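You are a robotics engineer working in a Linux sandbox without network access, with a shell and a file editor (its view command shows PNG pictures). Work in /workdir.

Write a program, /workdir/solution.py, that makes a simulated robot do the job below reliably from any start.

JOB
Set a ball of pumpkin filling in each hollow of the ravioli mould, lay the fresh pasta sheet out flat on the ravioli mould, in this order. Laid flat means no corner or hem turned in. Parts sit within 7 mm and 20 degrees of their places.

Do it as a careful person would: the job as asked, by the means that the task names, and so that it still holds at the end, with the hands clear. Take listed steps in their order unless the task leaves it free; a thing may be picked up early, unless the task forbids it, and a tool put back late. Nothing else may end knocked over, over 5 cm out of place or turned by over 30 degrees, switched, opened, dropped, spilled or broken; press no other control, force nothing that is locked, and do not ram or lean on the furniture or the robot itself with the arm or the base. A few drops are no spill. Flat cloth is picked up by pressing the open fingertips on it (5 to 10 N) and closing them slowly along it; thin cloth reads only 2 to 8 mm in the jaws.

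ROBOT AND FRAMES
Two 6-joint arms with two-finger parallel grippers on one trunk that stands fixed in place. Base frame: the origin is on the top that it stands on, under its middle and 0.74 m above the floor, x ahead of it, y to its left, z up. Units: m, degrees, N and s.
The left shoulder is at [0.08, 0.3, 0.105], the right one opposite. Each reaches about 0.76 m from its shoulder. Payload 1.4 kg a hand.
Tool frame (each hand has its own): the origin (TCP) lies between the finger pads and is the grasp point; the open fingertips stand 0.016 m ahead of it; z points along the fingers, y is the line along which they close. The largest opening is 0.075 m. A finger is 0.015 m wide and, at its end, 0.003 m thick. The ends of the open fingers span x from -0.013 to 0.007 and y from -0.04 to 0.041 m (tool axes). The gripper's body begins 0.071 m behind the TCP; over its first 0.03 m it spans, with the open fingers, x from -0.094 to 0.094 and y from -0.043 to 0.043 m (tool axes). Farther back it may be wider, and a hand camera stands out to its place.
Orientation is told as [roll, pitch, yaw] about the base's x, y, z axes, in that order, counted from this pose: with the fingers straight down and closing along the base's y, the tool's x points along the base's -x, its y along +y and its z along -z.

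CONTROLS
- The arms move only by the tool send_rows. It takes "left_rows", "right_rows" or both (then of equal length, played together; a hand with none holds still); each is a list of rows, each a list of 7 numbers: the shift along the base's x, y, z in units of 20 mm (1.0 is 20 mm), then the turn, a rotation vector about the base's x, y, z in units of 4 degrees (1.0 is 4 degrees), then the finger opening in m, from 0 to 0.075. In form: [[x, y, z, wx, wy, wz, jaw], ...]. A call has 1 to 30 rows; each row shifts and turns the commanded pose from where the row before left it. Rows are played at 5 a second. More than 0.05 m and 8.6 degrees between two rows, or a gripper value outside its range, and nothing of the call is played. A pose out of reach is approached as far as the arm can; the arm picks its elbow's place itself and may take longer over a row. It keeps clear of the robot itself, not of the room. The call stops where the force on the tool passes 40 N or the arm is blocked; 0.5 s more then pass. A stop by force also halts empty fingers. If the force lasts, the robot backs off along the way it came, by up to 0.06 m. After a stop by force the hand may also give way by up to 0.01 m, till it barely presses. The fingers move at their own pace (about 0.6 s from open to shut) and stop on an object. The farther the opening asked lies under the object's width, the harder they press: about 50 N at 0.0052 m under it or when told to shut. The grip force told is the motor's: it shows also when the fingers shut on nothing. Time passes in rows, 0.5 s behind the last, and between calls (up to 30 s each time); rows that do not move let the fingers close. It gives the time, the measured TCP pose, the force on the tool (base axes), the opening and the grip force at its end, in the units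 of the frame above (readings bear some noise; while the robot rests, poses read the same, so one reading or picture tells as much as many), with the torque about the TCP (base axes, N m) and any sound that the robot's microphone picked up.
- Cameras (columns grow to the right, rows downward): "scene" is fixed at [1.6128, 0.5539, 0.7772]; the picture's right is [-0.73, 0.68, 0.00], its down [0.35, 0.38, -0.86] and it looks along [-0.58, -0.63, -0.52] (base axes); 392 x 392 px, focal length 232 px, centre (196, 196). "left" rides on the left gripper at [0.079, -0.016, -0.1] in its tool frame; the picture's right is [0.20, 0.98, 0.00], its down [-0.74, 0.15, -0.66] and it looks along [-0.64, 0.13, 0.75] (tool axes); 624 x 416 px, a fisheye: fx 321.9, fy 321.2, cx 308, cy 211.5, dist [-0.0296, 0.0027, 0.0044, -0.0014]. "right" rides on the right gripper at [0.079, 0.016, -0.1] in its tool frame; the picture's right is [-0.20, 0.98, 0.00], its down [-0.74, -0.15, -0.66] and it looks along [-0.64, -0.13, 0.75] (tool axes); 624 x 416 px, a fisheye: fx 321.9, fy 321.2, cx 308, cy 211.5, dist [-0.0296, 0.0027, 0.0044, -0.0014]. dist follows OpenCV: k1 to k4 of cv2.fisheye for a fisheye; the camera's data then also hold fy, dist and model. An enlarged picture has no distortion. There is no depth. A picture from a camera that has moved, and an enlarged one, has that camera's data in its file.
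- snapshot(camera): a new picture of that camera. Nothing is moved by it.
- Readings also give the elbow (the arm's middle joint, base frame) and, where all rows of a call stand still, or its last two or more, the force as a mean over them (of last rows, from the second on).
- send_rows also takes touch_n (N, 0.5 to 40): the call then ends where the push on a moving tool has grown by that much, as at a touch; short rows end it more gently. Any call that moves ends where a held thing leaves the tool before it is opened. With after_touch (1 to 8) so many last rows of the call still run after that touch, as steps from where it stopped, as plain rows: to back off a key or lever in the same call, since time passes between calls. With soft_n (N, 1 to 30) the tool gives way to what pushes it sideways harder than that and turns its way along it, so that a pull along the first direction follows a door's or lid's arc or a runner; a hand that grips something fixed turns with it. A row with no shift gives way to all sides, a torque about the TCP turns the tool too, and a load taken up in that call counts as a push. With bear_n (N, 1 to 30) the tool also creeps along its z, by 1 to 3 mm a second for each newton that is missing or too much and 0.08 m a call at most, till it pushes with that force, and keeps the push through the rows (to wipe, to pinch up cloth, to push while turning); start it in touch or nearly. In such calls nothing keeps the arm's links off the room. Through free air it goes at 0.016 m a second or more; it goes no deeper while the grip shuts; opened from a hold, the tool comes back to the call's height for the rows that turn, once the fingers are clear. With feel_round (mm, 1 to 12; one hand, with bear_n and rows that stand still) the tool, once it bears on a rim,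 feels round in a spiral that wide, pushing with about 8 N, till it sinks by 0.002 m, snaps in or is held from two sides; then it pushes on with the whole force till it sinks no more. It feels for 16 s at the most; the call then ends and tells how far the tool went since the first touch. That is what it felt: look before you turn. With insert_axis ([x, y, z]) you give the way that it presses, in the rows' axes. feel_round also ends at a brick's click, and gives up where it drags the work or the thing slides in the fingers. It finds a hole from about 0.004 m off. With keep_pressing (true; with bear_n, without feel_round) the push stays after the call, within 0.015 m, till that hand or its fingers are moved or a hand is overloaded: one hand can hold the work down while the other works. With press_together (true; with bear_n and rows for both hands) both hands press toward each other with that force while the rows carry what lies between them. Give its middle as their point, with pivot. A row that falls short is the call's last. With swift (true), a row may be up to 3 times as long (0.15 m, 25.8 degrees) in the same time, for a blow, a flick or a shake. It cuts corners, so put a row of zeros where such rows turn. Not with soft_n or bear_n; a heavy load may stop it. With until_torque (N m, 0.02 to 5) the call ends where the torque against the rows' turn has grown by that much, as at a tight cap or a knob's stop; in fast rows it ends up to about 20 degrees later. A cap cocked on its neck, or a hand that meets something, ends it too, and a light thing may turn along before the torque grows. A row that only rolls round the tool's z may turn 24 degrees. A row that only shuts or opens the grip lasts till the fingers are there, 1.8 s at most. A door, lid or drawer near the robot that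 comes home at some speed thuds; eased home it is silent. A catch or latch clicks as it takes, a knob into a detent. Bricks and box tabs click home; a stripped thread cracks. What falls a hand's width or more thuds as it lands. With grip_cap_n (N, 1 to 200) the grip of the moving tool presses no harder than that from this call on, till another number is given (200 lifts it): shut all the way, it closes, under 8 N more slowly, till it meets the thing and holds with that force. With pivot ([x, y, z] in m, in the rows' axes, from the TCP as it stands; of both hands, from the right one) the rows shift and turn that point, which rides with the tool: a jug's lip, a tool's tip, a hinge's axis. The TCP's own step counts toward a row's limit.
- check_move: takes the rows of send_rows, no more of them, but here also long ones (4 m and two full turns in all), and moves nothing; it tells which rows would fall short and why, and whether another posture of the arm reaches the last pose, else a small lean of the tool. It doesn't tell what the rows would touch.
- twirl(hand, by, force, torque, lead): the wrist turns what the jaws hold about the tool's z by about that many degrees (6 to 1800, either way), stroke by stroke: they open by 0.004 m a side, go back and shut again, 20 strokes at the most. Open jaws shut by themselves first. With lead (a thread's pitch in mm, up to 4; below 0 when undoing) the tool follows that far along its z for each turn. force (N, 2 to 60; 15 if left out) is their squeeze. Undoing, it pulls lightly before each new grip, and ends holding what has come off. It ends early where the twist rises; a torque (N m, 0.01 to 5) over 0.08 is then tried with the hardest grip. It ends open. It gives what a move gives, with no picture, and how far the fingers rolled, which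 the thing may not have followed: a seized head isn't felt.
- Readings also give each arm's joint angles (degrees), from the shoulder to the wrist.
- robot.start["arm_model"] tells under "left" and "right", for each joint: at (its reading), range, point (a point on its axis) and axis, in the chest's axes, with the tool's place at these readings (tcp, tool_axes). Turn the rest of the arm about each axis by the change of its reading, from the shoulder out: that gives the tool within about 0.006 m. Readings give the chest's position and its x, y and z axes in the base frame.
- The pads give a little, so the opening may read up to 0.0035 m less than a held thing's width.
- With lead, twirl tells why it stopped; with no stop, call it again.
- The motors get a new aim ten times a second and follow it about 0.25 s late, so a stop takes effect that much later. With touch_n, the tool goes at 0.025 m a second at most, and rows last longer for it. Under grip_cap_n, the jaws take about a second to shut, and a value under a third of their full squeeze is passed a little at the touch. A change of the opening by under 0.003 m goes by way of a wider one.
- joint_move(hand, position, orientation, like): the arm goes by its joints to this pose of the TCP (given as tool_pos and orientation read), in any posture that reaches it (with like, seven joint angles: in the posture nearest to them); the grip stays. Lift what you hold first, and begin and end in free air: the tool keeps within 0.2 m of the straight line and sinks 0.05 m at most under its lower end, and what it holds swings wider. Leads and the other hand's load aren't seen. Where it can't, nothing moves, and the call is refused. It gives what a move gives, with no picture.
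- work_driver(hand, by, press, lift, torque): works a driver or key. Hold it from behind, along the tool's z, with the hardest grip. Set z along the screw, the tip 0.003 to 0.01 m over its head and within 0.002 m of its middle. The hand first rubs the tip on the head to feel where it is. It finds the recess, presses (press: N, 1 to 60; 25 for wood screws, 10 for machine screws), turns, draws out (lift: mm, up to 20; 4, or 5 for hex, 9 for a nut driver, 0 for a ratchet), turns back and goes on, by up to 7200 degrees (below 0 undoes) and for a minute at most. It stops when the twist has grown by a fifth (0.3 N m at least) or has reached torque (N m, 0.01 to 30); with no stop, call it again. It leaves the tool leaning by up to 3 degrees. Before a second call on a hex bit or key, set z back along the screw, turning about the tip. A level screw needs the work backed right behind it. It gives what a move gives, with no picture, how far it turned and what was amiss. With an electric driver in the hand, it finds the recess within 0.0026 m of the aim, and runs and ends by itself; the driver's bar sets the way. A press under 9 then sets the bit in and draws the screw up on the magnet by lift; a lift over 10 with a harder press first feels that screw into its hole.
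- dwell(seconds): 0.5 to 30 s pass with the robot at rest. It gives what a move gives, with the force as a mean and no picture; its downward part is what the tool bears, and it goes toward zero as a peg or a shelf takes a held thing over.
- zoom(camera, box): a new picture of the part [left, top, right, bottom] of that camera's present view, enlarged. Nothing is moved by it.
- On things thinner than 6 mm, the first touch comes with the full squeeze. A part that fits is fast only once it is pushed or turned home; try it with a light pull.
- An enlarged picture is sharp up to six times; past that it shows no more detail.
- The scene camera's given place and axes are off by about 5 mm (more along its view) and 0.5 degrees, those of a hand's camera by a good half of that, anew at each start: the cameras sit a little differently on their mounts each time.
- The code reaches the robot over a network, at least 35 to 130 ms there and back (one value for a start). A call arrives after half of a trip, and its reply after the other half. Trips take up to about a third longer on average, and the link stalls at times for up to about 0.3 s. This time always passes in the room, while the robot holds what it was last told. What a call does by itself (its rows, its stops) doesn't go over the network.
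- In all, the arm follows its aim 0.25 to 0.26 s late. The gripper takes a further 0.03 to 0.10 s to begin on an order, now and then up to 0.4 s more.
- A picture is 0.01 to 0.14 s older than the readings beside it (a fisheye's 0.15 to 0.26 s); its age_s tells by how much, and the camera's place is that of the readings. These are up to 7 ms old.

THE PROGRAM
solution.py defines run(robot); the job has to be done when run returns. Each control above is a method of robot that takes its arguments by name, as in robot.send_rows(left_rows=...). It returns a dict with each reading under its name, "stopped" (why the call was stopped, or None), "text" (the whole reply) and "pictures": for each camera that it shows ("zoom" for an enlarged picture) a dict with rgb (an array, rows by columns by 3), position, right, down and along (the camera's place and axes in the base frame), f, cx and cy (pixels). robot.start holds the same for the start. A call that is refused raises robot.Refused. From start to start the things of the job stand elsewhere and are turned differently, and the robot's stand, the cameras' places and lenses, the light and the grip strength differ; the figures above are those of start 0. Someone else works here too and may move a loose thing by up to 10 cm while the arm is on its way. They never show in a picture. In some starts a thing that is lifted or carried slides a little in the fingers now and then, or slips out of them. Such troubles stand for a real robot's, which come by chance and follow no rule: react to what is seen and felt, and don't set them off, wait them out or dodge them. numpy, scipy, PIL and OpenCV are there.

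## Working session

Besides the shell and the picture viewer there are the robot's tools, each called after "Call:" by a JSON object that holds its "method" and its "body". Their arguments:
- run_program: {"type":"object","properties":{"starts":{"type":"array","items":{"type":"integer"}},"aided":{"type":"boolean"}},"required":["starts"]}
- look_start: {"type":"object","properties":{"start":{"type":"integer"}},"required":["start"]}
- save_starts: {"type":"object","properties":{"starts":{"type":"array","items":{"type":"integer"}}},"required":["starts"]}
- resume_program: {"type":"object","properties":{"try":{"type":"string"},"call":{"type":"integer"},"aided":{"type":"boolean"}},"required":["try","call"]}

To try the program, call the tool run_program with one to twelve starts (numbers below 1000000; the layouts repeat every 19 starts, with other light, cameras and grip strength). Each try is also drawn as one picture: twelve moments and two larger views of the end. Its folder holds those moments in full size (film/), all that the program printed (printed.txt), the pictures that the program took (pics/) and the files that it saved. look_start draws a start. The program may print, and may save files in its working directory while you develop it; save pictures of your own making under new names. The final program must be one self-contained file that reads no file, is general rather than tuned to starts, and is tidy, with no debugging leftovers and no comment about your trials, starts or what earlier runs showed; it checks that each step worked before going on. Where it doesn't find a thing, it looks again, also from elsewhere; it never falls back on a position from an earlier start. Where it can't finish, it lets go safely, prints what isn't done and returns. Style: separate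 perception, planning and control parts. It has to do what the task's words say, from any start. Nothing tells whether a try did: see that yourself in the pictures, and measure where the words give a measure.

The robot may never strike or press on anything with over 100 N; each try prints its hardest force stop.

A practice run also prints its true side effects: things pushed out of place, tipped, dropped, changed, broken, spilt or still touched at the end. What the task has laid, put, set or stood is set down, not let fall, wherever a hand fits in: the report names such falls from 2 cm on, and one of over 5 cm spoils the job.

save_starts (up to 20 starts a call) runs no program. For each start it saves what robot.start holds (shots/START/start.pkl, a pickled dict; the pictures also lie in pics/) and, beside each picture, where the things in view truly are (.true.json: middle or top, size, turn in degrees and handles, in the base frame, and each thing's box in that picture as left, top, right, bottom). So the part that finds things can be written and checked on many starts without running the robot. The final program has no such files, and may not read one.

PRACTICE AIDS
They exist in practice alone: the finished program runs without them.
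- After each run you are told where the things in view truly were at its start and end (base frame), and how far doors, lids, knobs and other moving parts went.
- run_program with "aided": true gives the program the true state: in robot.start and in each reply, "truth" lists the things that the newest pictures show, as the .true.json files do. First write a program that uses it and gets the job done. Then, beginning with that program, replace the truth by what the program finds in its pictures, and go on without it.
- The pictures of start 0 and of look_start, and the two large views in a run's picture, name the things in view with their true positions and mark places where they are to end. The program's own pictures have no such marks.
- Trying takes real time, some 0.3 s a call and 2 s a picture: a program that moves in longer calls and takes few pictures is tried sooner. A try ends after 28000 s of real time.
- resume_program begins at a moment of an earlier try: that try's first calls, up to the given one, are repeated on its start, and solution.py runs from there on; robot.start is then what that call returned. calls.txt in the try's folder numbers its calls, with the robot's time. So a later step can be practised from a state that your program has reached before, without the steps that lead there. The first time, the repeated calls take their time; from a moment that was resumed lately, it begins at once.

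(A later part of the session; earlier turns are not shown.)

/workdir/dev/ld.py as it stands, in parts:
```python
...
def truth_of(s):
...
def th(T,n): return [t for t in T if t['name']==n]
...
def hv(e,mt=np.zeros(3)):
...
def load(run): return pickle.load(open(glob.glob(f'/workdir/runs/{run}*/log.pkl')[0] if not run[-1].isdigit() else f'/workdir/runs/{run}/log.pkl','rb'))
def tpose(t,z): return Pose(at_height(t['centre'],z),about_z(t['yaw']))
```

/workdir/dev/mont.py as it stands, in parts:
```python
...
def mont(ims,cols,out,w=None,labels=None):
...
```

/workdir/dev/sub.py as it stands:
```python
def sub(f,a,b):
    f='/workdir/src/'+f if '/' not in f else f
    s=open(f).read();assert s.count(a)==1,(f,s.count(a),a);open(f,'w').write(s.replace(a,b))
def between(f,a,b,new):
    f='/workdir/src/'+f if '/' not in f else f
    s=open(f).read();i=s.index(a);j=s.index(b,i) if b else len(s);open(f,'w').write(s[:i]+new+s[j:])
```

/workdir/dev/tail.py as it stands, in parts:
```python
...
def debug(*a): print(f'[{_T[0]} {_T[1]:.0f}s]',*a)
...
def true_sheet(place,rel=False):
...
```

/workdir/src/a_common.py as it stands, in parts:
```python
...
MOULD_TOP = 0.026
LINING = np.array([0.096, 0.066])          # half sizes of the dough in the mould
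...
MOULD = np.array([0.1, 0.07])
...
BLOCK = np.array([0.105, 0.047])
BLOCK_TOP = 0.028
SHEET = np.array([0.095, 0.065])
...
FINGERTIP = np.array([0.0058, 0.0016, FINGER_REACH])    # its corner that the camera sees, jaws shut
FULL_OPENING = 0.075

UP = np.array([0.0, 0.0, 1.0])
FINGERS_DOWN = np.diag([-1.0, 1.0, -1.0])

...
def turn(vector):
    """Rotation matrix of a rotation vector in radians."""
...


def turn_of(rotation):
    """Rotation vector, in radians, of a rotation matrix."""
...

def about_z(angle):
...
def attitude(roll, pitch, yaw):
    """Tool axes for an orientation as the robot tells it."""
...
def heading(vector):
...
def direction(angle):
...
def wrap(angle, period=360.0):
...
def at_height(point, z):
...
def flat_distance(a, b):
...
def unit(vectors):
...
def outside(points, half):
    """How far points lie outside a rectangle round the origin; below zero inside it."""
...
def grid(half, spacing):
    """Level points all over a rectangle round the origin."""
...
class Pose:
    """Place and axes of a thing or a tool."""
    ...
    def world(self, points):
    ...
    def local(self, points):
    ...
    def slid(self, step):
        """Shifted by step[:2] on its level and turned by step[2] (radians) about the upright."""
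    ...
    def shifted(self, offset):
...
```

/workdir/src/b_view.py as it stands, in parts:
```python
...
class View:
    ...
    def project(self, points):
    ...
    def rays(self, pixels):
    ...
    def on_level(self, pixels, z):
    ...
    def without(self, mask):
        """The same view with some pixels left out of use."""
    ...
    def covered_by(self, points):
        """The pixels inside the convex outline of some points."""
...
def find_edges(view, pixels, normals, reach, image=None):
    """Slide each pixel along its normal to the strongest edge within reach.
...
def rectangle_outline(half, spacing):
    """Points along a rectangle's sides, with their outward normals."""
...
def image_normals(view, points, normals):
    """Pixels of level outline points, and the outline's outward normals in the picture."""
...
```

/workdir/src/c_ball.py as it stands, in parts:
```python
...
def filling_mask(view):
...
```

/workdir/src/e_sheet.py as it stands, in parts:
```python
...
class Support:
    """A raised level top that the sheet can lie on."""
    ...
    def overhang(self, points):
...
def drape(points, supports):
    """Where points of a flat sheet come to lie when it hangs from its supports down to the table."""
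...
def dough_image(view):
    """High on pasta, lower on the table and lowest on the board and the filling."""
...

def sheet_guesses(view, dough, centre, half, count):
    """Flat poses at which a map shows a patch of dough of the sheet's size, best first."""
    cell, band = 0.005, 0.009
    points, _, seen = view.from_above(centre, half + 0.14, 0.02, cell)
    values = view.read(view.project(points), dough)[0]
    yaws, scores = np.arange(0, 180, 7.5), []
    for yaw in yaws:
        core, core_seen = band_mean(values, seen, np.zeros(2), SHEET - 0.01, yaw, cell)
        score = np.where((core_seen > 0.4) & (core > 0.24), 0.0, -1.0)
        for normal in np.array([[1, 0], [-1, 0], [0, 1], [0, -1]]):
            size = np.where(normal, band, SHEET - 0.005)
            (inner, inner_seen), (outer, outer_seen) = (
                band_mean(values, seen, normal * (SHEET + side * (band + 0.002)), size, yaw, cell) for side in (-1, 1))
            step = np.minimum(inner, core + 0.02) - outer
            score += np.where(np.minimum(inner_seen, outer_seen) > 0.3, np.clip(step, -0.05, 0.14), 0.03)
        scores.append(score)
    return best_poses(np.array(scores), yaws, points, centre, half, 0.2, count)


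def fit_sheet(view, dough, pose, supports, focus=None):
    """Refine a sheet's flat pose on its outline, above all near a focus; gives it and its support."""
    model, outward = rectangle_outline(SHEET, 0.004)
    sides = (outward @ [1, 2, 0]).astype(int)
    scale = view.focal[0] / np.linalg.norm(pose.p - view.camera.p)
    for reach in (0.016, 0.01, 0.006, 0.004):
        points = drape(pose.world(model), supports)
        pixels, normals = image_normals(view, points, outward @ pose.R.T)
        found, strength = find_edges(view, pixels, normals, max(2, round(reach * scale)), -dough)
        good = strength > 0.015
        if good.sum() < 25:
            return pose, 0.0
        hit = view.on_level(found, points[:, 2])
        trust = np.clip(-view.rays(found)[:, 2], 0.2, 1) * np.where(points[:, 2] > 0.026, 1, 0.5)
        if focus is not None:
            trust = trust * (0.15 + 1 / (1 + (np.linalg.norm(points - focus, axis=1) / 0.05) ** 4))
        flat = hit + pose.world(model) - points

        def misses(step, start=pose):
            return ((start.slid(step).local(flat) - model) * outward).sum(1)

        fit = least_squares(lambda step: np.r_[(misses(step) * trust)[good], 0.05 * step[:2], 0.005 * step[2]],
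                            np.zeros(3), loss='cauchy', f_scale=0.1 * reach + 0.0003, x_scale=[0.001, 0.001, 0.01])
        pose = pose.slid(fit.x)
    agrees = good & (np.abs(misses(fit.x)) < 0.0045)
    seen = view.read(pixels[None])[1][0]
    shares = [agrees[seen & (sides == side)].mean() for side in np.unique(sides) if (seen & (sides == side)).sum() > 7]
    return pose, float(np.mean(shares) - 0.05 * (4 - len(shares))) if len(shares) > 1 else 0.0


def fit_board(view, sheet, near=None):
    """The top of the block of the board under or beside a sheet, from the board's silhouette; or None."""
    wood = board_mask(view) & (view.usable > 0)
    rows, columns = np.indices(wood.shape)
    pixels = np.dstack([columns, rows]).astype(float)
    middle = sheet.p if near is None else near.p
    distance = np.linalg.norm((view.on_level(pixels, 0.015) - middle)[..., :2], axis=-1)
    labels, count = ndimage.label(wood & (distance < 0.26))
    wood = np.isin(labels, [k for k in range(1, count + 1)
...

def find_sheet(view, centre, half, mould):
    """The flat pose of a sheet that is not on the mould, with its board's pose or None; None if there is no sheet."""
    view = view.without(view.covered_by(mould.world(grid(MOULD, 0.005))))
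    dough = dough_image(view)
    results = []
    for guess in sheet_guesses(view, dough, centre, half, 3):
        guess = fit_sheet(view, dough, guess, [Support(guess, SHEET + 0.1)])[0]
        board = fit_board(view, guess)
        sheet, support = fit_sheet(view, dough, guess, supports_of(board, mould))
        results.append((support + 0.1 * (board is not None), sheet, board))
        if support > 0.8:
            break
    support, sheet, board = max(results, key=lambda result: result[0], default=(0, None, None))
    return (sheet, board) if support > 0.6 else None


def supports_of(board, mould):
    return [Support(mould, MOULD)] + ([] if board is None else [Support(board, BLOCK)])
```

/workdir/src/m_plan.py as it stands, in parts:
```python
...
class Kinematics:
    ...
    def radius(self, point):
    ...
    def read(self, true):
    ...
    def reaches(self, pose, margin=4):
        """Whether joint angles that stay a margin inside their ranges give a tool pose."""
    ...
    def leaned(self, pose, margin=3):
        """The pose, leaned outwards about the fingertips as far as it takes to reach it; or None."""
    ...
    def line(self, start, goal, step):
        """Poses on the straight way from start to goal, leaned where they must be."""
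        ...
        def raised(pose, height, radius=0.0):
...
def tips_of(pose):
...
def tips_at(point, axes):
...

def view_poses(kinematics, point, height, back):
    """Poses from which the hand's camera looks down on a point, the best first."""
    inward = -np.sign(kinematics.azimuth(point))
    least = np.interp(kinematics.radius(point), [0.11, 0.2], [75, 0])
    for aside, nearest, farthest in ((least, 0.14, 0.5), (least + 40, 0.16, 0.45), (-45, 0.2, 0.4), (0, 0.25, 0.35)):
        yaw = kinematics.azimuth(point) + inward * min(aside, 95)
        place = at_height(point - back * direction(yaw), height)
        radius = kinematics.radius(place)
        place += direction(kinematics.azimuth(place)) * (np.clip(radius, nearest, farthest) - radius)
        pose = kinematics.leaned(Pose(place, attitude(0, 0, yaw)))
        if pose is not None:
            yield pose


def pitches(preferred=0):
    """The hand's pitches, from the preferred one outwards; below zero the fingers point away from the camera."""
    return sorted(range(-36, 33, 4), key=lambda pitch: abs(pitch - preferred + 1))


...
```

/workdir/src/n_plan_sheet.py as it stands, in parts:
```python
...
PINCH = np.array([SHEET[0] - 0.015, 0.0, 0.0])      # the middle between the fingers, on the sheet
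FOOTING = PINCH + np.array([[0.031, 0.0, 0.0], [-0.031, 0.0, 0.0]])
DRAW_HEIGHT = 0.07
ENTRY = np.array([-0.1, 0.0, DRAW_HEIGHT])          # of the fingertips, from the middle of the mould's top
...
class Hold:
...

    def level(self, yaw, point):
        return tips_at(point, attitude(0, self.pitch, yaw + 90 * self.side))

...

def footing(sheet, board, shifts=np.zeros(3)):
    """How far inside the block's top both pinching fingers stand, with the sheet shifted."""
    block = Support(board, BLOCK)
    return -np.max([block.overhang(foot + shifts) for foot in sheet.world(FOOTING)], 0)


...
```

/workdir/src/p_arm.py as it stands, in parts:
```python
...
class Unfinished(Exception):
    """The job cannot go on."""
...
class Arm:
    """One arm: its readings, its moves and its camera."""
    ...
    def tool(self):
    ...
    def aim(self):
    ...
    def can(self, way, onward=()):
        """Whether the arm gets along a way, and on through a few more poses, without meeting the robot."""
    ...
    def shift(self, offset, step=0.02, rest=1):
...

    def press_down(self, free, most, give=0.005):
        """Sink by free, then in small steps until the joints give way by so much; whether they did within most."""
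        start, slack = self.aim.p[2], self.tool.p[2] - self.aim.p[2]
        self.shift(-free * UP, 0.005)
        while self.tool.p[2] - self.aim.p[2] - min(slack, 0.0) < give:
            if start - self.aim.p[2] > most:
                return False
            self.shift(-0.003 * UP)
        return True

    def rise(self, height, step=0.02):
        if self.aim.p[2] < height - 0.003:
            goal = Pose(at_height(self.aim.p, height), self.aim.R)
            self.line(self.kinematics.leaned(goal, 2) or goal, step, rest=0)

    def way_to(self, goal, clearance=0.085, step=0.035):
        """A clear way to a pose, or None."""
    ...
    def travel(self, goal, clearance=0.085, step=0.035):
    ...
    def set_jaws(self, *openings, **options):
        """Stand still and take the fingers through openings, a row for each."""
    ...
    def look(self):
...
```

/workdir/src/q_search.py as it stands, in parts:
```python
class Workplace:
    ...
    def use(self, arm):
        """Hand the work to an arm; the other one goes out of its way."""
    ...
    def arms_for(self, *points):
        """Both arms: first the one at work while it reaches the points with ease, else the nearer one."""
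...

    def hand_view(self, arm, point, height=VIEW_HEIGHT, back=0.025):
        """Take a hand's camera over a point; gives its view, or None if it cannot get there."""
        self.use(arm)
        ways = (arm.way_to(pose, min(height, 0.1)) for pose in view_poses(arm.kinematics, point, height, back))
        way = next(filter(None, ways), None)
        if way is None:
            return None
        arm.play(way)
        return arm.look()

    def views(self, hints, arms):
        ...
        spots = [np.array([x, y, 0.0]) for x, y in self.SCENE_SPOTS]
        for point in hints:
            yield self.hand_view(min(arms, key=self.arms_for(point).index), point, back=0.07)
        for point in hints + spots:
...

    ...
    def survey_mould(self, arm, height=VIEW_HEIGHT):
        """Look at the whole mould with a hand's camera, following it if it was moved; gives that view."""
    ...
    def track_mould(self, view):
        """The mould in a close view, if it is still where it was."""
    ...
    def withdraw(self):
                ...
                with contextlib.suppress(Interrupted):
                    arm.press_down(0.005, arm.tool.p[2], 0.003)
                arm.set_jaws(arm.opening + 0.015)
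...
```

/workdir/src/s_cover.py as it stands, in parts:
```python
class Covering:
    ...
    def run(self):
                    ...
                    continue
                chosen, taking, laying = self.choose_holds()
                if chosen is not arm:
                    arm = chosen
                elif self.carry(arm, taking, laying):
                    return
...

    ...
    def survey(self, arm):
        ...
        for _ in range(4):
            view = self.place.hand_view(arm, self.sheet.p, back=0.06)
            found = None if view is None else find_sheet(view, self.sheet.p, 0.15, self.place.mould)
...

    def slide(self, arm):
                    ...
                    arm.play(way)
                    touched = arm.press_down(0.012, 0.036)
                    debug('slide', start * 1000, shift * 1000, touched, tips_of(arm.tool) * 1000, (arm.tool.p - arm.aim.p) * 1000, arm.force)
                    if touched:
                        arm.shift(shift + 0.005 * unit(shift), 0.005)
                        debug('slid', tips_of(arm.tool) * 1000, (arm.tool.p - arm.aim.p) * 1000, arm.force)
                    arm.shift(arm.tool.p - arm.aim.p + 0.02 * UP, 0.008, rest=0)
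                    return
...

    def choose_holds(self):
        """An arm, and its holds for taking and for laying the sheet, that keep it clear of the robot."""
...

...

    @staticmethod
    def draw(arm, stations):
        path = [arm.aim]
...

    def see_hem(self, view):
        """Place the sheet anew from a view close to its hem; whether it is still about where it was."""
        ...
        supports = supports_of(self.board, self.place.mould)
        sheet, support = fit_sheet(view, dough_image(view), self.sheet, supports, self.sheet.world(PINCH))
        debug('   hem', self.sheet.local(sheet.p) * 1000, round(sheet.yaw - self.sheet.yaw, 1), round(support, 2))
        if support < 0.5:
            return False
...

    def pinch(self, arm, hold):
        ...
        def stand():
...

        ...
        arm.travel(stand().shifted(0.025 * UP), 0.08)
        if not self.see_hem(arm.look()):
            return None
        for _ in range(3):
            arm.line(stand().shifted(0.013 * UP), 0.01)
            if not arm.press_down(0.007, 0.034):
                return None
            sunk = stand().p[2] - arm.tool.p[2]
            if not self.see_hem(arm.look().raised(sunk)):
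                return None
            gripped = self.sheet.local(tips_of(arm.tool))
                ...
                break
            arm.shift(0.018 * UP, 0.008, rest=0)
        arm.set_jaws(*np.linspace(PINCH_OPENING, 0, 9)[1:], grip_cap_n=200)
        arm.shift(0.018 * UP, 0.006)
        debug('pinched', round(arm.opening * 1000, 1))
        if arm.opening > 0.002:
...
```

View /workdir/pics/m.png

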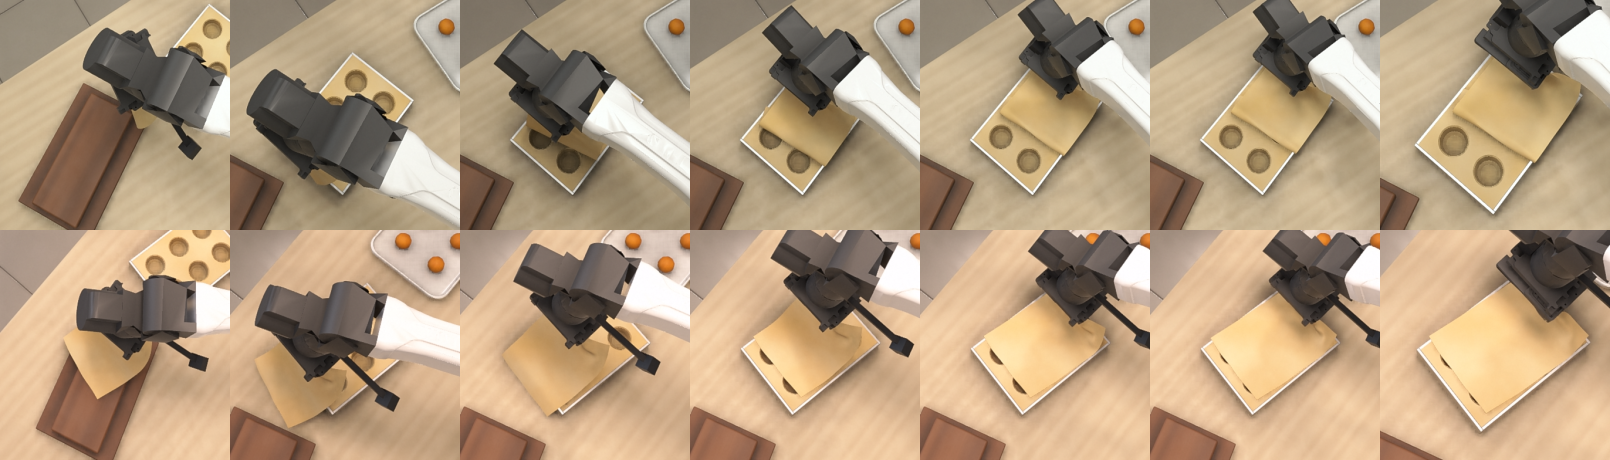

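```bash
cd /workdir; python3 - <<'E'
exec(open('dev/sub.py').read())
between('m_plan.py','def view_poses','def pitches','''def view_poses(kinematics, point, height, yaw=None):
    """Poses at a height from which the hand's camera looks at a point, facing a yaw if it can; best first."""
    azimuth = kinematics.azimuth(point)
    least = np.interp(kinematics.radius(point), [0.11, 0.2], [75, 0])
    yaws = [azimuth - np.sign(azimuth) * aside for aside in (least, min(least + 40, 95), -45, 90)]
    for yaw in yaws if yaw is None else [azimuth + wrap(yaw - azimuth, 180)] + yaws:
        for lean in range(0, 46, 3):
            axes = turn(-direction(azimuth + 90) * np.radians(lean)) @ attitude(0, 0, yaw)
            camera, sight = axes @ CAMERA, axes @ CLEAR_SIGHT
            place = at_height(point - camera - sight * (MOULD_TOP - height - camera[2]) / sight[2], height)
            place += direction(kinematics.azimuth(place)) * max(0.0, 0.14 - kinematics.radius(place))
            if kinematics.reaches(Pose(place, axes), 3):
                yield Pose(place, axes)
                break


''')
sub('a_common.py','FULL_OPENING = 0.075\n','''FULL_OPENING = 0.075
CAMERA = np.array([0.079, 0.0, -0.1])       # a hand's camera, in tool axes
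CLEAR_SIGHT = np.array([-0.47, 0.0, 0.88])  # the middle of what it sees past the fingers
''')
sub('q_search.py','height=VIEW_HEIGHT, back=0.025','height=VIEW_HEIGHT, yaw=None')
sub('q_search.py','view_poses(arm.kinematics, point, height, back)','view_poses(arm.kinematics, point, height, yaw)')
sub('q_search.py',', point, back=0.07)',', point)')
between('p_arm.py','    def press_down','    def rise','''    def press_down(self, free, most, give=0.004):
        """Sink by free, then in small steps until the joints give way by so much; whether they did within most."""
        start, trailing = self.aim.p[2], 0.003
        self.shift(-free * UP, 0.005)
        while True:
            lag = self.tool.p[2] - self.aim.p[2]
            trailing = min(trailing, lag)
            if lag - trailing >= give or start - self.aim.p[2] > most:
                return lag - trailing >= give
            self.shift(-0.0025 * UP)

    def drag(self, shift):
        """Draw the pressed fingertips by a shift, leading them as far as friction makes them trail."""
        start, way = self.tool.p, unit(shift)
        for _ in range(5):
            left = np.linalg.norm(shift) - (self.tool.p - start) @ way
            if left < 0.002 or flat_distance(self.tool.p, self.aim.p) > 0.03:
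                break
            self.shift((left + 0.003) * way, 0.005)

    def let_up(self, height):
        """Take the strain off pressed fingertips and lift them."""
        self.line(Pose(self.tool.p + height * UP, self.aim.R), 0.008, rest=0)

''')
sub('q_search.py','arm.press_down(0.005, arm.tool.p[2], 0.003)','arm.press_down(0.005, arm.tool.p[2], 0.002)')
between('n_plan_sheet.py','DRAW_HEIGHT','def footing','''# Stations of the fingertips, from the middle of the mould's top. At the first the sheet hangs beside the mould,
# whose edge then brushes its tail back; at the last but one the tail still shows beyond that edge.
STATIONS = np.array([[-0.15, 0.0, 0.124], [-0.05, 0.0, 0.122], [-0.015, 0.0, 0.098], [0.014, 0.0, 0.064],
                     [0.034, 0.0, 0.03], [0.061, 0.0, 0.013]])


@dataclass
class Hold:
    """How the hand holds the sheet: the side to which its camera stands, and its pitch."""
    kinematics: Kinematics
    side: int
    pitch: float

    def level(self, yaw, point):
        """The pose with both fingertips level at a point, on a sheet of some yaw."""
        return tips_at(point, attitude(0, self.pitch, yaw + 90 * self.side))

    def rock(self, yaw, point):
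        """The least turn about the pinched fold, which so stays level, by which the arm reaches a point; or None."""
        outward = np.sign(direction(yaw) @ (self.kinematics.base - point))
        return next((outward * angle for angle in range(0, 37, 4)
                     if self.kinematics.reaches(self.rocked(yaw, point, outward * angle), 3)), None)

    def rocked(self, yaw, point, angle):
        return tips_at(point, turn(direction(yaw + 90) * np.radians(angle)) @ self.level(yaw, point).R)

    def at(self, yaw, point):
        angle = self.rock(yaw, point)
        if angle is not None:
            return self.rocked(yaw, point, angle)
        return self.kinematics.leaned(self.level(yaw, point)) or self.level(yaw, point)

    def over(self, mould, point):
        return self.at(mould.yaw, mould.world(point))


def holds(kinematics, sheet, mould):
    """Holds with which an arm can pinch the sheet and draw it over the mould, the most upright first."""
    spot = at_height(sheet.world(PINCH), BLOCK_TOP)
    spot += 0.01 * direction(kinematics.azimuth(spot))
    found = []
    for hold in (Hold(kinematics, side, pitch) for side in (-1, 1) for pitch in pitches()):
        if all(kinematics.reaches(hold.level(sheet.yaw, spot + z * UP)) for z in (0.03, -0.01)):
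            rocks = [hold.rock(mould.yaw, point) for point in mould.world(STATIONS[[0, 1, -1]])]
            if None not in rocks:
                found.append((abs(hold.pitch) + 0.7 * np.abs(rocks).max(), hold))
    return [hold for _, hold in sorted(found, key=lambda entry: entry[0])]


''')
between('s_cover.py','    def choose_holds','    @staticmethod\n    def draw','''    def choose_hold(self):
        """An arm and a hold for the draw that keep clear of the robot."""
        mould = self.place.mould
        for arm in self.place.arms_for(self.sheet.p, mould.p):
            self.place.use(arm)
            for hold in holds(arm.kinematics, self.sheet, mould):
                pinch = hold.level(self.sheet.yaw, at_height(self.sheet.world(PINCH), BLOCK_TOP - 0.005))
                way = arm.way_to(pinch.shifted(0.03 * UP))
                points = (*STATIONS, STATIONS[-1] + [0.008, 0.0, -0.006])
                if way is not None and arm.can(way, [pinch] + [hold.over(mould, point) for point in points]):
                    debug('hold', arm.side, hold.side, hold.pitch, [hold.rock(mould.yaw, p) for p in mould.world(STATIONS)])
                    return arm, hold
        raise Unfinished('no hand can draw the sheet onto the mould')

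    def carry(self, arm, hold):
        """Rehearse the draw with the empty hand, then pinch the sheet and draw it; whether it was laid."""
        place = self.place
        arm.jaw = 0.0
        seen = []
        for point in (STATIONS[-2], STATIONS[0]):
            arm.travel(hold.over(place.mould, point), 0.08)
            seen.append(place.track_mould(arm.look()))
            if seen[-1] is None:
                debug('rehearsal: mould not seen', point)
                place.survey_mould(arm)
                return False
        at_landing, at_entry = seen
        gripped = self.pinch(arm, hold)
        if gripped is None:
            return False
        offset = (gripped - PINCH) * [1, 1, 0]
        lifted = hold.at(self.sheet.yaw, tips_of(arm.aim) + 0.04 * UP)
        self.draw(arm, [lifted, hold.over(at_entry, STATIONS[0] + offset)])
        debug('entry', true_sheet(place, True), round(arm.opening * 1000, 1))
        now = place.track_mould(arm.look())
        debug('mould now', now and at_entry.local(now.p) * 1000, 'landing', at_entry.local(at_landing.p) * 1000)
        for bias in (0, 0.01):
            moulds = [at_entry, at_entry] + [at_landing] * 4
            path = [hold.over(mould, point + offset + [0, bias * share, 0]) for mould, point, share in zip(moulds, STATIONS, (1, 1, 0.8, 0.4, 0, 0))]
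            self.draw(arm, path[:2])
            debug('edge', true_sheet(place, True))
            self.draw(arm, path[2:-1])
            arm.look()
            debug('tail', at_landing.local(tips_of(arm.tool)) * 1000, true_sheet(place, True), round(arm.opening * 1000, 1))
            keep(place, arm, at_landing, offset)
            if bias == 0:
                self.draw(arm, path[-3::-1])
                debug('back', true_sheet(place, True))
        self.draw(arm, path[-1:])
        arm.set_jaws(0.008, 0.016, 0.024, 0.032, 0.04)
        arm.rise(0.09, 0.01)
        debug('laid', true_sheet(place, True))
        arm.jaw = 0.0
        place.hand_view(arm, place.mould.p)
        keep(place, arm, None, None)
        return True

''')
sub('s_cover.py','chosen, taking, laying = self.choose_holds()','chosen, hold = self.choose_hold()')
sub('s_cover.py','self.carry(arm, taking, laying):','self.carry(arm, hold):')
sub('s_cover.py','self.place.hand_view(arm, self.sheet.p, back=0.06)','self.place.hand_view(arm, self.sheet.world(0.3 * PINCH), 0.13, self.sheet.yaw + 90)')
sub('s_cover.py',"""                    touched = arm.press_down(0.012, 0.036)""","""                    touched = arm.press_down(0.008, 0.036, 0.003)""")
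sub('s_cover.py',"""arm.shift(shift + 0.005 * unit(shift), 0.005)""","arm.drag(shift)")
sub('s_cover.py',"""arm.shift(arm.tool.p - arm.aim.p + 0.02 * UP, 0.008, rest=0)""","arm.let_up(0.02)")
sub('s_cover.py',"""arm.line(stand().shifted(0.013 * UP), 0.01)
            if not arm.press_down(0.007, 0.034):""","""arm.line(stand().shifted(0.017 * UP), 0.01)
            if not arm.press_down(0.008, 0.036):""")
sub('s_cover.py',"""            arm.shift(0.018 * UP, 0.008, rest=0)
""","""            arm.let_up(0.012)
""")
sub('s_cover.py',"""        arm.shift(0.018 * UP, 0.006)
        debug('pinched', round(arm.opening * 1000, 1))""","""        debug('closed', np.degrees(turn_of(arm.tool.R @ arm.aim.R.T)) @ self.sheet.R, self.sheet.local(tips_of(arm.tool)) * 1000)
        arm.shift(0.018 * UP, 0.006)
        debug('pinched', round(arm.opening * 1000, 1))""")
sub('s_cover.py',"""            if not self.see_hem(arm.look().raised(sunk)):
""","""            view = arm.look().raised(sunk)
            keep(self.place, arm, self.sheet, self.board, sunk)
            if not self.see_hem(view):
""")
sub('s_cover.py',"if support < 0.5:","if support < 0.3:")
sub('e_sheet.py',"""        trust = np.clip(-view.rays(found)[:, 2], 0.2, 1) * np.where(points[:, 2] > 0.026, 1, 0.5)
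""","""        overhang = np.min([support.overhang(pose.world(model)) for support in supports], 0)
        trust = np.clip(-view.rays(found)[:, 2], 0.2, 1) * np.interp(overhang, [0.012, 0.03], [1, 0.25])
""")
E
cat >> dev/tail.py <<'E'
def keep(place,arm,*extra):
    e=[e for e in place.robot.log if e['cam']==arm.side][-1]
    e['extra']=[(x.p,x.R) if isinstance(x,Pose) else x for x in extra]
_look=Arm.last_view
def _last_view(self):
    e=[e for e in self.robot.log if e['cam']==self.side][-1]
    e['true']=(self.tool.p,self.tool.R);e['mount']=np.median(self.mount_errors,0) if self.mount_errors else np.zeros(3)
    return _look(self)
Arm.last_view=_last_view
E
python3 - <<'E'
exec(open('/workdir/dev/sub.py').read())
between('/workdir/dev/ld.py',"    t=Pose(e['p'],e['R']);return","def load","    t=Pose(e['p'],e['R']);return hand_view(e['pic'],t,Pose(*e['true']) if 'true' in e else t,e['w'],e.get('mount',mt))\n")
E
dev/build.sh dev/xs.py
```

```text
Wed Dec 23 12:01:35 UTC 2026
```

Call:
{"method": "resume_program", "body": {"try": "017_start12", "call": 167, "aided": true}}

```text
start 12: the program ran to its end; ended at 344 s after 134 calls; force stops 0; side effects: none; picture: runs/018_start12/film.png
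truly, at the start (base frame, m): ravioli mould middle [0.38, 0.093, 0.013], turned 32.0 degrees; pumpkin filling ball middle [0.25, -0.099, 0.018], turned -114.0 degrees; fresh pasta sheet middle [0.597, 0.287, 0.016], its own corners [[0.576, 0.177, 0.001], [0.71, 0.312, 0.007], [0.617, 0.393, 0.029], [0.487, 0.266, 0.022]], 96% lying open; ravioli mould top [0.38, 0.093, 0.026], turned 32.0 degrees; pasta board middle [0.578, 0.351, 0.014], turned 18.0 degrees; white platter middle [0.177, -0.124, 0.006], turned 49.0 degrees
truly, at the end (base frame, m): ravioli mould middle [0.378, 0.092, 0.013], turned 31.0 degrees; fresh pasta sheet middle [0.38, 0.089, 0.033], its own corners [[0.336, -0.016, 0.027], [0.494, 0.088, 0.027], [0.418, 0.192, 0.028], [0.273, 0.086, 0.027]], 97% lying open; ravioli mould top [0.378, 0.092, 0.026], turned 31.0 degrees
[578,351] 18.0
[40 205s] slide [627.2 386.9  29.4] [12. 28.  0.] True [628.2 387.4  29.6] [1.  0.4 2.7] [4.2 0.7 3. ]
[41 208s] slid [643.4 418.3  29.8] [2.9 0.5 2.8] [-4.2 -0.3 -0.8]
[45 212s] sheet [583.1 335.2  20. ] -142.1 board (array([570.9, 349.7,  28. ]), 21.6, -2) TRUE [587,333,26] -148.0 hem [508,283,15] board [578,351] 18.0
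[54 225s] slide [576.5 368.1  29.4] [ 4. 24.  0.] True [577.8 366.5  31.3] [ 1.3 -1.4  4.4] [-5.  -0.8  2.1]
[55 227s] slid [585.8 391.7  31.7] [ 4.7 -3.1  4.7] [-4.5 -2.9  2.2]
[59 234s] sheet [586.7 353.7  20. ] -153.0 board (array([576.3, 350.7,  28. ]), -158.5, 5) TRUE [591,351,28] -156.7 hem [506,314,20] board [578,351] 18.0
[67 247s] slide [655.9 372.1  29.4] [10.8  3.6  0. ] True [659.3 373.6  33.9] [3.1 1.5 4.4] [0.5 0.9 4.9]
[68 248s] slid [673.2 378.5  34. ] [3.4 1.9 4.4] [-6.  -1.4  2.4]
[72 256s] sheet [602.4 357.4  20. ] -151.7 board (array([577.9, 351.6,  28. ]), 21.9, 20) TRUE [607,352,28] -156.9 hem [520,316,18] board [578,351] 18.0
[74 256s] hold left 1 -20 [np.float64(0.0), np.float64(0.0), np.float64(0.0), np.float64(0.0), np.float64(0.0), np.float64(0.0)]
[80 268s] rehearsal: mould not seen [-0.1  0.   0.1]
[83 271s] survey left [378.7  92.1  25.9] -143.9
[86 275s] sheet [602.5 357.1  20. ] -151.9 board (array([578.5, 351.1,  28. ]), 21.8, 19) TRUE [607,352,28] -156.9 hem [520,316,18] board [578,351] 18.0
[88 275s] hold left 1 -16 [np.float64(8.0), np.float64(0.0), np.float64(0.0), np.float64(0.0), np.float64(0.0), np.float64(0.0)]
[97 288s]    hem [ 0.1 -2.1  0. ] -0.8 0.44
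[104 294s]    hem [-0.9 -2.3  0. ] -0.3 0.43
[104 294s] touch -1.8 [79.3  0.3 11.2] 2.4 [0.4 2.9 2.8] [3.7 0.3 5.7]
[105 298s] closed [ 0.1 -0.3  1.8] [75.7  2.2 10.8]
[106 300s] pinched 2.9
[108 306s] entry TRUE [-158,4,63] [[-115,56,113],[-191,65,-25],[-165,-62,-23],[-125,-46,123]] 0.27 2.9
[109 306s] mould now [-2.3 -1.1 -2. ] landing [ -0.4 -17.   -2.2]
[111 310s] edge TRUE [-72,10,64] [[-20,66,115],[-112,70,-23],[-109,-59,-12],[-27,-42,125]] 0.42
[114 314s] tail [30.1 -3.  29.1] TRUE [-26,0,13] [[64,57,19],[-117,61,-8],[-108,-68,-3],[60,-49,31]] 0.9 2.9
[117 322s] back TRUE [-149,5,62] [[-113,58,112],[-130,69,-25],[-139,-60,-24],[-122,-47,122]] 0.18
[119 325s] edge TRUE [-75,21,61] [[-23,77,112],[-115,83,-25],[-109,-47,-18],[-30,-31,122]] 0.41
[122 330s] tail [29.7 -1.3 30.2] TRUE [-24,4,13] [[66,57,22],[-113,69,-7],[-110,-60,-5],[59,-49,31]] 0.89 2.9
[126 335s] laid TRUE [0,4,7] [[92,71,1],[-97,63,1],[-86,-65,2],[93,-49,1]] 0.97
```

Call:
{"method": "resume_program", "body": {"try": "017_start9", "call": 172, "aided": true}}

```text
start 9: the program crashed; ended at 212 s after 36 calls; force stops 0; side effects: none; picture: runs/019_start9/film.png
truly, at the start (base frame, m): ravioli mould middle [0.213, 0.207, 0.013], turned -80.0 degrees; pumpkin filling ball middle [0.09, 0.589, 0.018], turned -87.0 degrees; pumpkin filling ball middle [0.092, 0.518, 0.018], turned -134.0 degrees; pumpkin filling ball middle [0.085, 0.453, 0.018], turned 105.0 degrees; pumpkin filling ball middle [0.165, 0.581, 0.018], turned 172.0 degrees; pumpkin filling ball middle [0.165, 0.518, 0.018], turned 51.0 degrees; pumpkin filling ball middle [0.159, 0.452, 0.018], turned -95.0 degrees; fresh pasta sheet middle [0.131, -0.075, 0.023], its own corners [[0.07, 0.02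, 0.001], [0.072, -0.17, 0.003], [0.193, -0.166, 0.029], [0.193, 0.018, 0.029]], 99% lying open; ravioli mould top [0.213, 0.207, 0.026], turned -80.0 degrees; pasta board middle [0.162, -0.072, 0.014], turned -94.0 degrees; white platter middle [0.126, 0.518, 0.006], turned -92.0 degrees
truly, at the end (base frame, m): ravioli mould middle [0.213, 0.207, 0.013], turned -80.0 degrees; pumpkin filling ball middle [0.194, 0.141, 0.021], turned 140.0 degrees; pumpkin filling ball middle [0.232, 0.275, 0.021], turned 137.0 degrees; pumpkin filling ball middle [0.172, 0.263, 0.021], turned 10.0 degrees; pumpkin filling ball middle [0.255, 0.152, 0.021], turned 67.0 degrees; pumpkin filling ball middle [0.243, 0.213, 0.021], turned -38.0 degrees; pumpkin filling ball middle [0.182, 0.203, 0.021], turned -159.0 degrees; fresh pasta sheet middle [0.13, -0.096, 0.023], its own corners [[0.067, -0.003, 0.001], [0.073, -0.193, 0.005], [0.194, -0.186, 0.029], [0.19, -0.002, 0.029]], 97% lying open; ravioli mould top [0.213, 0.207, 0.026], turned -80.0 degrees; pasta board middle [0.162, -0.072, 0.014], turned -94.0 degrees
[6 162s] survey left [214.9 209.5  26. ] 99.6
[23 194s] sheet [144.4 -72.6  20. ] 87.9 board (array([172.5, -70.2,  28. ]), 87.3, -2) TRUE [131,-75,23] 90.3 hem [132,19,15] board [162,-72] -94.0
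[29 203s] slide [ 146.9 -142.8   29.4] [  0. -20.   0.] True [ 146.4 -140.3   40.7] [-0.5  2.5  6.3] [-0.4 -2.8 12.3]
[31 206s] slid [ 143.7 -160.1   41.5] [-2.9 21.1  7.3] [-1.2  6.9  7.6]
[35 212s] sheet [114.1 -62.2  20. ] -0.4 board (array([173.9, -68.5,  28. ]), 87.3, -4) TRUE [130,-96,23] 91.5 hem [128,-2,15] board [162,-72] -94.0
CRASH ValueError('min() iterable argument is empty') [('run', 1586), ('experiment', 1554), ('run', 1370), ('slide', 1415), ('strokes', 896)]
```

```bash
cd /workdir; head -c 1500 runs/018_start12/printed.txt; cat > dev/t4.py <<'E'
exec(open('/workdir/dev/ld.py').read())
ims=[];labs=[]
for run,sel in (('019_start9',None),('018_start12',None)):
    L=load(run);T0=truth_of(int(run.split('start')[1]));m=tpose(th(T0,'ravioli mould')[0],MOULD_TOP)
    for i,e in enumerate(L):
        s=th(e['truth'] or [],'fresh pasta sheet')
        if e['cam']=='scene' or not s or e['p'][2]<0.12 or flat_distance(e['p'],s[0]['centre'])>0.15 or e['w']>0.002 or flat_distance(m.p,s[0]['centre'])<0.2: continue
        v=hv(e);f=find_sheet(v,np.array(s[0]['centre']),0.15,m)
        im=e['pic']['rgb'].copy()
        if f:
            draw(im,v,drape(f[0].world(rectangle_outline(SHEET,0.008)[0]),supports_of(f[1],m)))
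            if f[1]: draw(im,v,f[1].world(rectangle_outline(BLOCK,0.008)[0]),(0,255,0))
        ims.append(im);labs.append(f'{run} {i}')
mont(ims[:9],3,'pics/m.png',320,labs)
E
python3 dev/t4.py
```

```text
[6 162s] survey left [376.1  90.3  26. ] 36.0
[10 173s] sheet [596.4 286.8  20. ] -129.5 board (array([571.4, 342.6,  28. ]), 25.3, -61) TRUE [597,287,16] -135.2 hem [532,222,12] board [578,351] 18.0
[19 184s] slide [571.2 327.   29.4] [-9.8 49.   0. ] True [571.2 328.4  31.1] [0.2 1.5 4.3] [4.1 0.7 6.7]
[21 188s] slid [566.6 381.1  31.9] [ 7.5 -7.1  4.9] [-1.  -3.   2.1]
[27 194s] sheet [576.8 329.4  20. ] -142.6 board (array([568.2, 348.5,  28. ]), 21.6, -4) TRUE [582,328,25] -148.5 hem [504,280,15] board [578,351] 18.0
[40 205s] slide [627.2 386.9  29.4] [12. 28.  0.] True [628.2 387.4  29.6] [1.  0.4 2.7] [4.2 0.7 3. ]
[41 208s] slid [643.4 418.3  29.8] [2.9 0.5 2.8] [-4.2 -0.3 -0.8]
[45 212s] sheet [583.1 335.2  20. ] -142.1 board (array([570.9, 349.7,  28. ]), 21.6, -2) TRUE [587,333,26] -148.0 hem [508,283,15] board [578,351] 18.0
[54 225s] slide [576.5 368.1  29.4] [ 4. 24.  0.] True [577.8 366.5  31.3] [ 1.3 -1.4  4.4] [-5.  -0.8  2.1]
[55 227s] slid [585.8 391.7  31.7] [ 4.7 -3.1  4.7] [-4.5 -2.9  2.2]
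[59 234s] sheet [586.7 353.7  20. ] -153.0 board (array([576.3, 350.7,  28. ]), -158.5, 5) TRUE [591,351,28] -156.7 hem [506,314,20] board [578,351] 18.0
[67 247s] slide [655.9 372.1  29.4] [10.8  3.6  0. ] True [659.3 373.6  33.9] [3.1 1.5 4.4] [0.5 0.9 4.9]
[68 248s] slid [673.2 378.5  34. ] [3.4 1.9 4.4] [-6.  -1.4  2.4]
[72 256s] sheet [602.4 357.4  20. ] -151.7 board (array([577.9, 351.6,  28. ]), 21.9, 20) TRUE [607,352,28] -156.9 hem [520,316,18] board [578,351
```

View /workdir/pics/m.png

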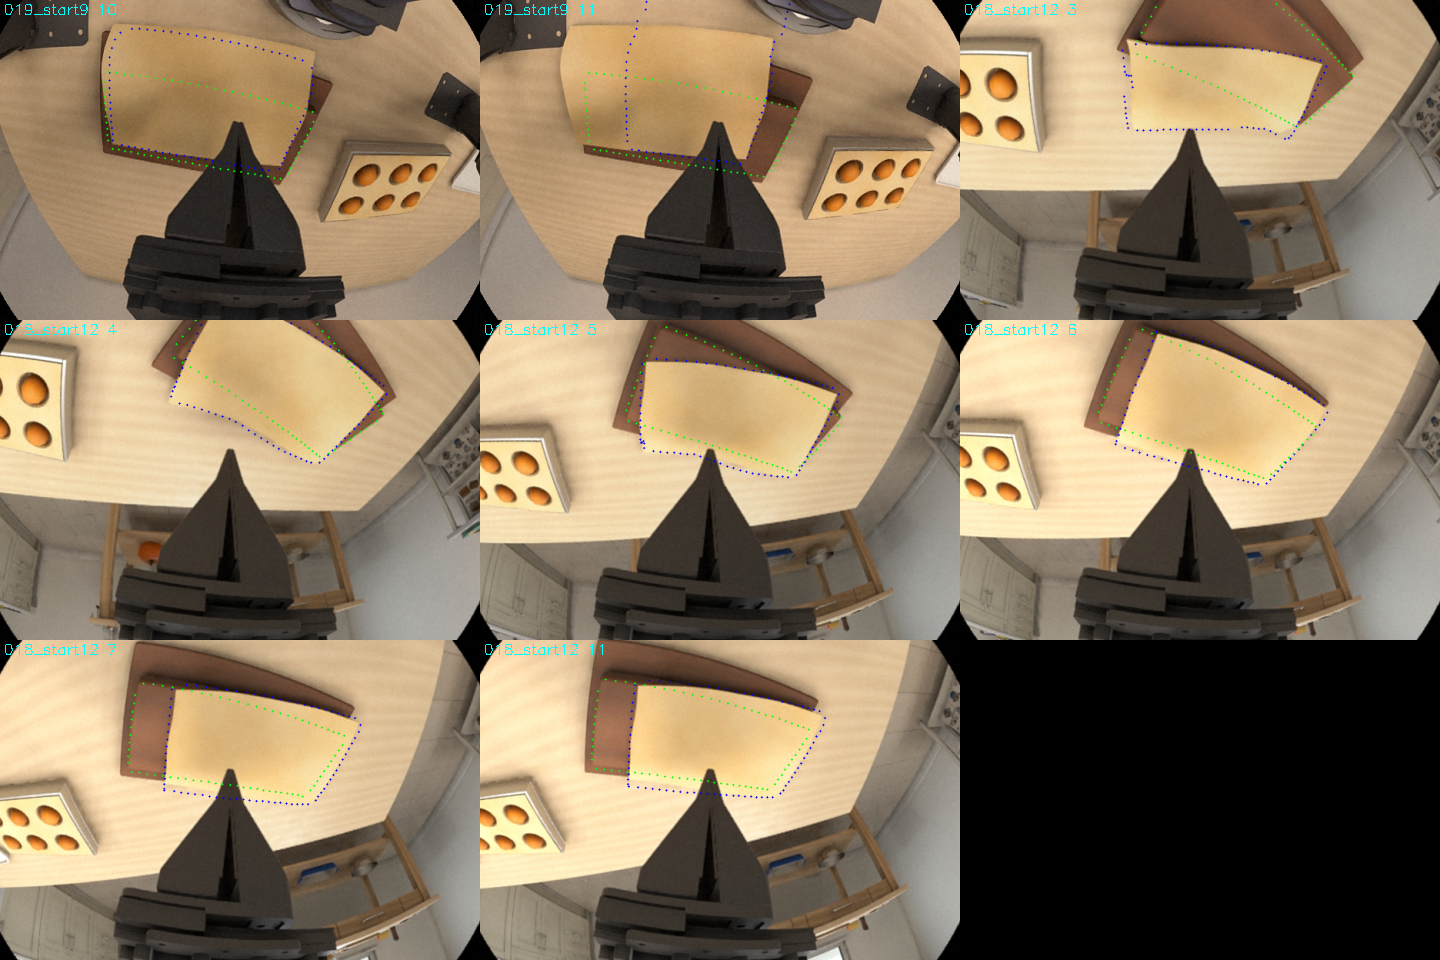

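```bash
cd /workdir; python3 - <<'E'
exec(open('dev/sub.py').read())
between('e_sheet.py','def fit_sheet','def fit_board','''def fit_sheet(view, dough, pose, supports, focus=None, height_spread=0.01):
    """Refine a sheet's flat pose on its outline, above all near a focus.

    The camera's height may be off by about height_spread, which the sheet's apparent size tells.
    Gives the pose, its support, and the view from the camera's height so found.
    """
    model, outward = rectangle_outline(SHEET, 0.004)
    sides = (outward @ [1, 2, 0]).astype(int)
    scale, given = view.focal[0] / np.linalg.norm(pose.p - view.camera.p), view.camera.p[2]
    for reach in (0.018, 0.011, 0.006, 0.004):
        flat = pose.world(model)
        points = drape(flat, supports)
        pixels, normals = image_normals(view, points, outward @ pose.R.T)
        found, strength = find_edges(view, pixels, normals, max(2, round(reach * scale)), -dough)
        overhang = np.min([support.overhang(flat) for support in supports], 0)
        facing = ((outward @ pose.R.T) * (view.camera.p - points)).sum(1) > 0
        trust = np.interp(overhang, [0.012, 0.028], [1, 0]) * np.where(facing, 0.6, 0.85) + np.where(facing, 0.4, 0.15)
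        if focus is not None:
            trust *= 0.1 + 1 / (1 + (np.linalg.norm((flat - focus)[:, :2], axis=1) / 0.085) ** 6)
        good = strength > 0.015
        if good.sum() < 25:
            return pose, 0.0, view
        rays = view.rays(found)
        hit = view.on_level(found, points[:, 2]) + flat - points
        weight = trust * np.clip(-rays[:, 2], 0.2, 1) * good

        def misses(step, start=pose):
            moved = hit - rays * step[3] / np.minimum(rays[:, 2:], -0.1)
            return ((start.slid(step).local(moved) - model) * outward).sum(1)

        def residuals(step, lift=view.camera.p[2] - given):
            return np.r_[misses(step) * weight, 0.05 * step[:2], 0.005 * step[2],
                         np.full(4, (lift + step[3]) * 0.001 / height_spread)]

        fit = least_squares(residuals, np.zeros(4), loss='cauchy', f_scale=0.1 * reach + 0.0003,
                            x_scale=[0.001, 0.001, 0.01, 0.002])
        pose, view = pose.slid(fit.x), view.raised(fit.x[3])
    agrees = good & (np.abs(misses(fit.x)) * np.clip(-rays[:, 2], 0.2, 1) < 0.0035)
    seen = view.read(pixels[None])[1][0]
    if focus is not None:
        return pose, float(np.average(agrees, weights=seen * trust ** 2 + 1e-6)), view
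    shares = [agrees[seen & (sides == side)].mean() for side in np.unique(sides) if (seen & (sides == side)).sum() > 7]
    return pose, float(np.mean(shares + [0.3] * (4 - len(shares)))), view


''')
between('e_sheet.py','def find_sheet','def supports_of','''def find_sheet(view, centre, half, mould, yaw=None):
    """The flat pose of a sheet that is not on the mould, with its board's pose or None; None if there is no sheet."""
    view = view.without(view.covered_by(mould.world(grid(MOULD, 0.005))))
    dough = dough_image(view)
    yaws = np.arange(0, 180, 7.5) if yaw is None else yaw + np.arange(-37.5, 38, 7.5)
    results = []
    for guess in sheet_guesses(view, dough, centre, half, yaws, 3):
        sheet, board, seen_from = fit_sheet(view, dough, guess, [Support(guess, SHEET + 0.1)])[0], None, view
        for _ in range(2):
            board = fit_board(seen_from, sheet, board)
            sheet, support, seen_from = fit_sheet(view, dough, sheet, supports_of(board, mould))
        results.append((support + 0.1 * (board is not None), sheet, board))
        if support > 0.75:
            break
    support, sheet, board = max(results, key=lambda result: result[0], default=(0, None, None))
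    return (sheet, board) if support > 0.6 else None


''')
sub('e_sheet.py','def sheet_guesses(view, dough, centre, half, count):','def sheet_guesses(view, dough, centre, half, yaws, count):')
sub('e_sheet.py','    yaws, scores = np.arange(0, 180, 7.5), []\n','    scores = []\n')
sub('e_sheet.py','for side in (-1, 1))\n            step','for side in (-1, 1))\n            step')
sub('e_sheet.py','normal * (SHEET + side * (band + 0.002))','normal * (SHEET + side * (band + 0.004))')
sub('s_cover.py','sheet, support = fit_sheet(view, dough_image(view), self.sheet, supports, self.sheet.world(PINCH))','sheet, support, _ = fit_sheet(view, dough_image(view), self.sheet, supports, self.sheet.world(PINCH), spread)')
sub('s_cover.py','def see_hem(self, view):','def see_hem(self, view, spread):')
sub('s_cover.py','self.see_hem(arm.look())','self.see_hem(arm.look(), 0.01)')
sub('s_cover.py','self.see_hem(view)','self.see_hem(view, 0.0003)')
E
cat > src/f_cover.py <<'E'


# ------------------------------------------------- the sheet on the mould

LAID = SHEET - 0.002         # half sizes of the sheet as it lies over the balls


def cover_map(view, mould, cell):
    """A map, in the mould's axes, of where a sheet lies on or beside it: 1 for sheet, -1 for none, 0 if unknown.

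    The sheet is of one colour with the lining, so there only a bare ball tells anything.
    """
    steps = np.arange(-0.2, 0.2 + cell / 2, cell)
    cells = np.dstack([*np.meshgrid(steps, steps), np.zeros((len(steps),) * 2)])
    points = drape(mould.world(cells).reshape(-1, 3), [Support(mould, MOULD)]).reshape(cells.shape)
    pixels = view.project(points + (mould.world(cells)[..., 2:] - mould.p[2]) * UP)
    dough, seen = view.read(pixels, dough_image(view))
    ball = view.read(pixels, filling_mask(view).astype(np.float32))[0] > 0.5
    beyond = outside(cells, LINING)
    inner, outer = seen & (beyond < 0) & ~ball, seen & (beyond > 0.03) & (beyond < 0.08)
    if inner.sum() < 500 or outer.sum() < 500:
        return cells, np.zeros_like(dough)
    pasta = np.median(dough[inner])
    table = min(np.percentile(dough[outer], 60), pasta - 0.05)
    cover = np.clip((dough - (pasta + table) / 2) / (0.3 * (pasta - table)), -1, 1)
    return cells, (np.where(beyond > 0.001, cover, -1.0 * ball) * seen).astype(np.float32)


def sheet_on_mould(view, mould, grip=None):
    """The pose of a sheet on the mould, in the mould's axes, and the area that speaks for it.

    With a grip, its head is in the fingers there, on its middle line, and only its tail is looked at.
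    """
    cell = 0.001
    cells, cover = cover_map(view, mould, cell)
    if grip is not None:
        cover = cover * (cells[..., 0] < -0.035)
    window = tuple(int(round(2 * half / cell)) | 1 for half in LAID)
    best = -np.inf, None, 0.0
    for yaw in np.arange(-36, 36.1, 1.0):
        places = cells @ about_z(yaw).T
        pixels = ((places[..., :2] - cells[0, 0, :2]) / cell).astype(np.float32)
        turned = cv2.remap(cover, pixels[..., 0], pixels[..., 1], cv2.INTER_LINEAR)
        area = cv2.boxFilter(turned, -1, window, normalize=False, borderType=cv2.BORDER_CONSTANT) * cell ** 2
        score = area - 0.002 * np.linalg.norm(places, axis=-1) - 2e-6 * abs(yaw)
        if grip is not None:
            score -= 4 * (cells[..., 1] - (grip @ about_z(yaw))[1]) ** 2
        at = np.unravel_index(score.argmax(), score.shape)
        if score[at] > best[0]:
            best = score[at], Pose(places[at], about_z(yaw)), area[at]
    return best[1:]
E
cat > dev/t5.py <<'E'
exec(open('/workdir/dev/ld.py').read())
ims=[];labs=[]
for run in sys.argv[1:]:
    L=load(run);M=None
    for i,e in enumerate(L):
        T=e['truth'] or []
        for t in th(T,'ravioli mould'):
            if 'centre' in t: TM=tpose(t,MOULD_TOP)
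        x=e.get('extra')
        if not x or len(x)!=2: continue
        v=hv(e);grip=None
        if x[0] is not None: M=Pose(*x[0]);m=M;grip=m.local(tips_of(Pose(*e['true'])))-x[1]
        else: m=M
        t0=time.time();s,area=sheet_on_mould(v,m,grip);dt=time.time()-t0
        S=th(T,'fresh pasta sheet')[0];tm=TM.facing(m.yaw);C=tm.local(np.array(S['own_corners']));tail=C[np.argsort(C[:,0])[:2]];tail=tail[np.argsort(tail[:,1])]
        print(run,i,'tail' if grip is not None else 'laid','est',s.p[:2]*1000,round(s.yaw),'tail',s.world([-LAID[0],0,0])[:2]*1000,'true tail',tail.mean(0)[:2]*1000,round(heading(tail[1]-tail[0])-90),'centre',tm.local(np.array(S['centre']))[:2]*1000,round(area*1e6),round(dt,1))
        im=e['pic']['rgb'].copy();draw(im,v,drape(m.world(s.world(rectangle_outline(LAID,0.008)[0])),[Support(m,MOULD)]))
        cells,c=cover_map(v,m,0.001);c=((c+1)*127).astype(np.uint8)[::-1]
        ims+=[im,np.dstack([c]*3)];labs+=[f'{run} {i}','']
ims=[np.hstack([a,cv2.resize(b,(416,416))]) for a,b in zip(ims[::2],ims[1::2])]
mont(ims[:12],2,'pics/m.png',280,labs[::2])
E
python3 dev/t5.py 018_start12
```

```text
018_start12 19 tail est [-5.1 -1.6] -4 tail [-97.9   4.8] true tail [-112.4   -3.6] 4 centre [-25.6   0.2] 81 1.0
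018_start12 23 tail est [-5.   0.4] -5 tail [-97.6   8.5] true tail [-111.6    4.6] 2 centre [-24.4   4.1] 186 1.0
018_start12 26 laid est [-3.4  8.3] -4 tail [-96.2  14.7] true tail [-91.6  -1. ] 5 centre [-0.2  3.6] 200 0.9
```

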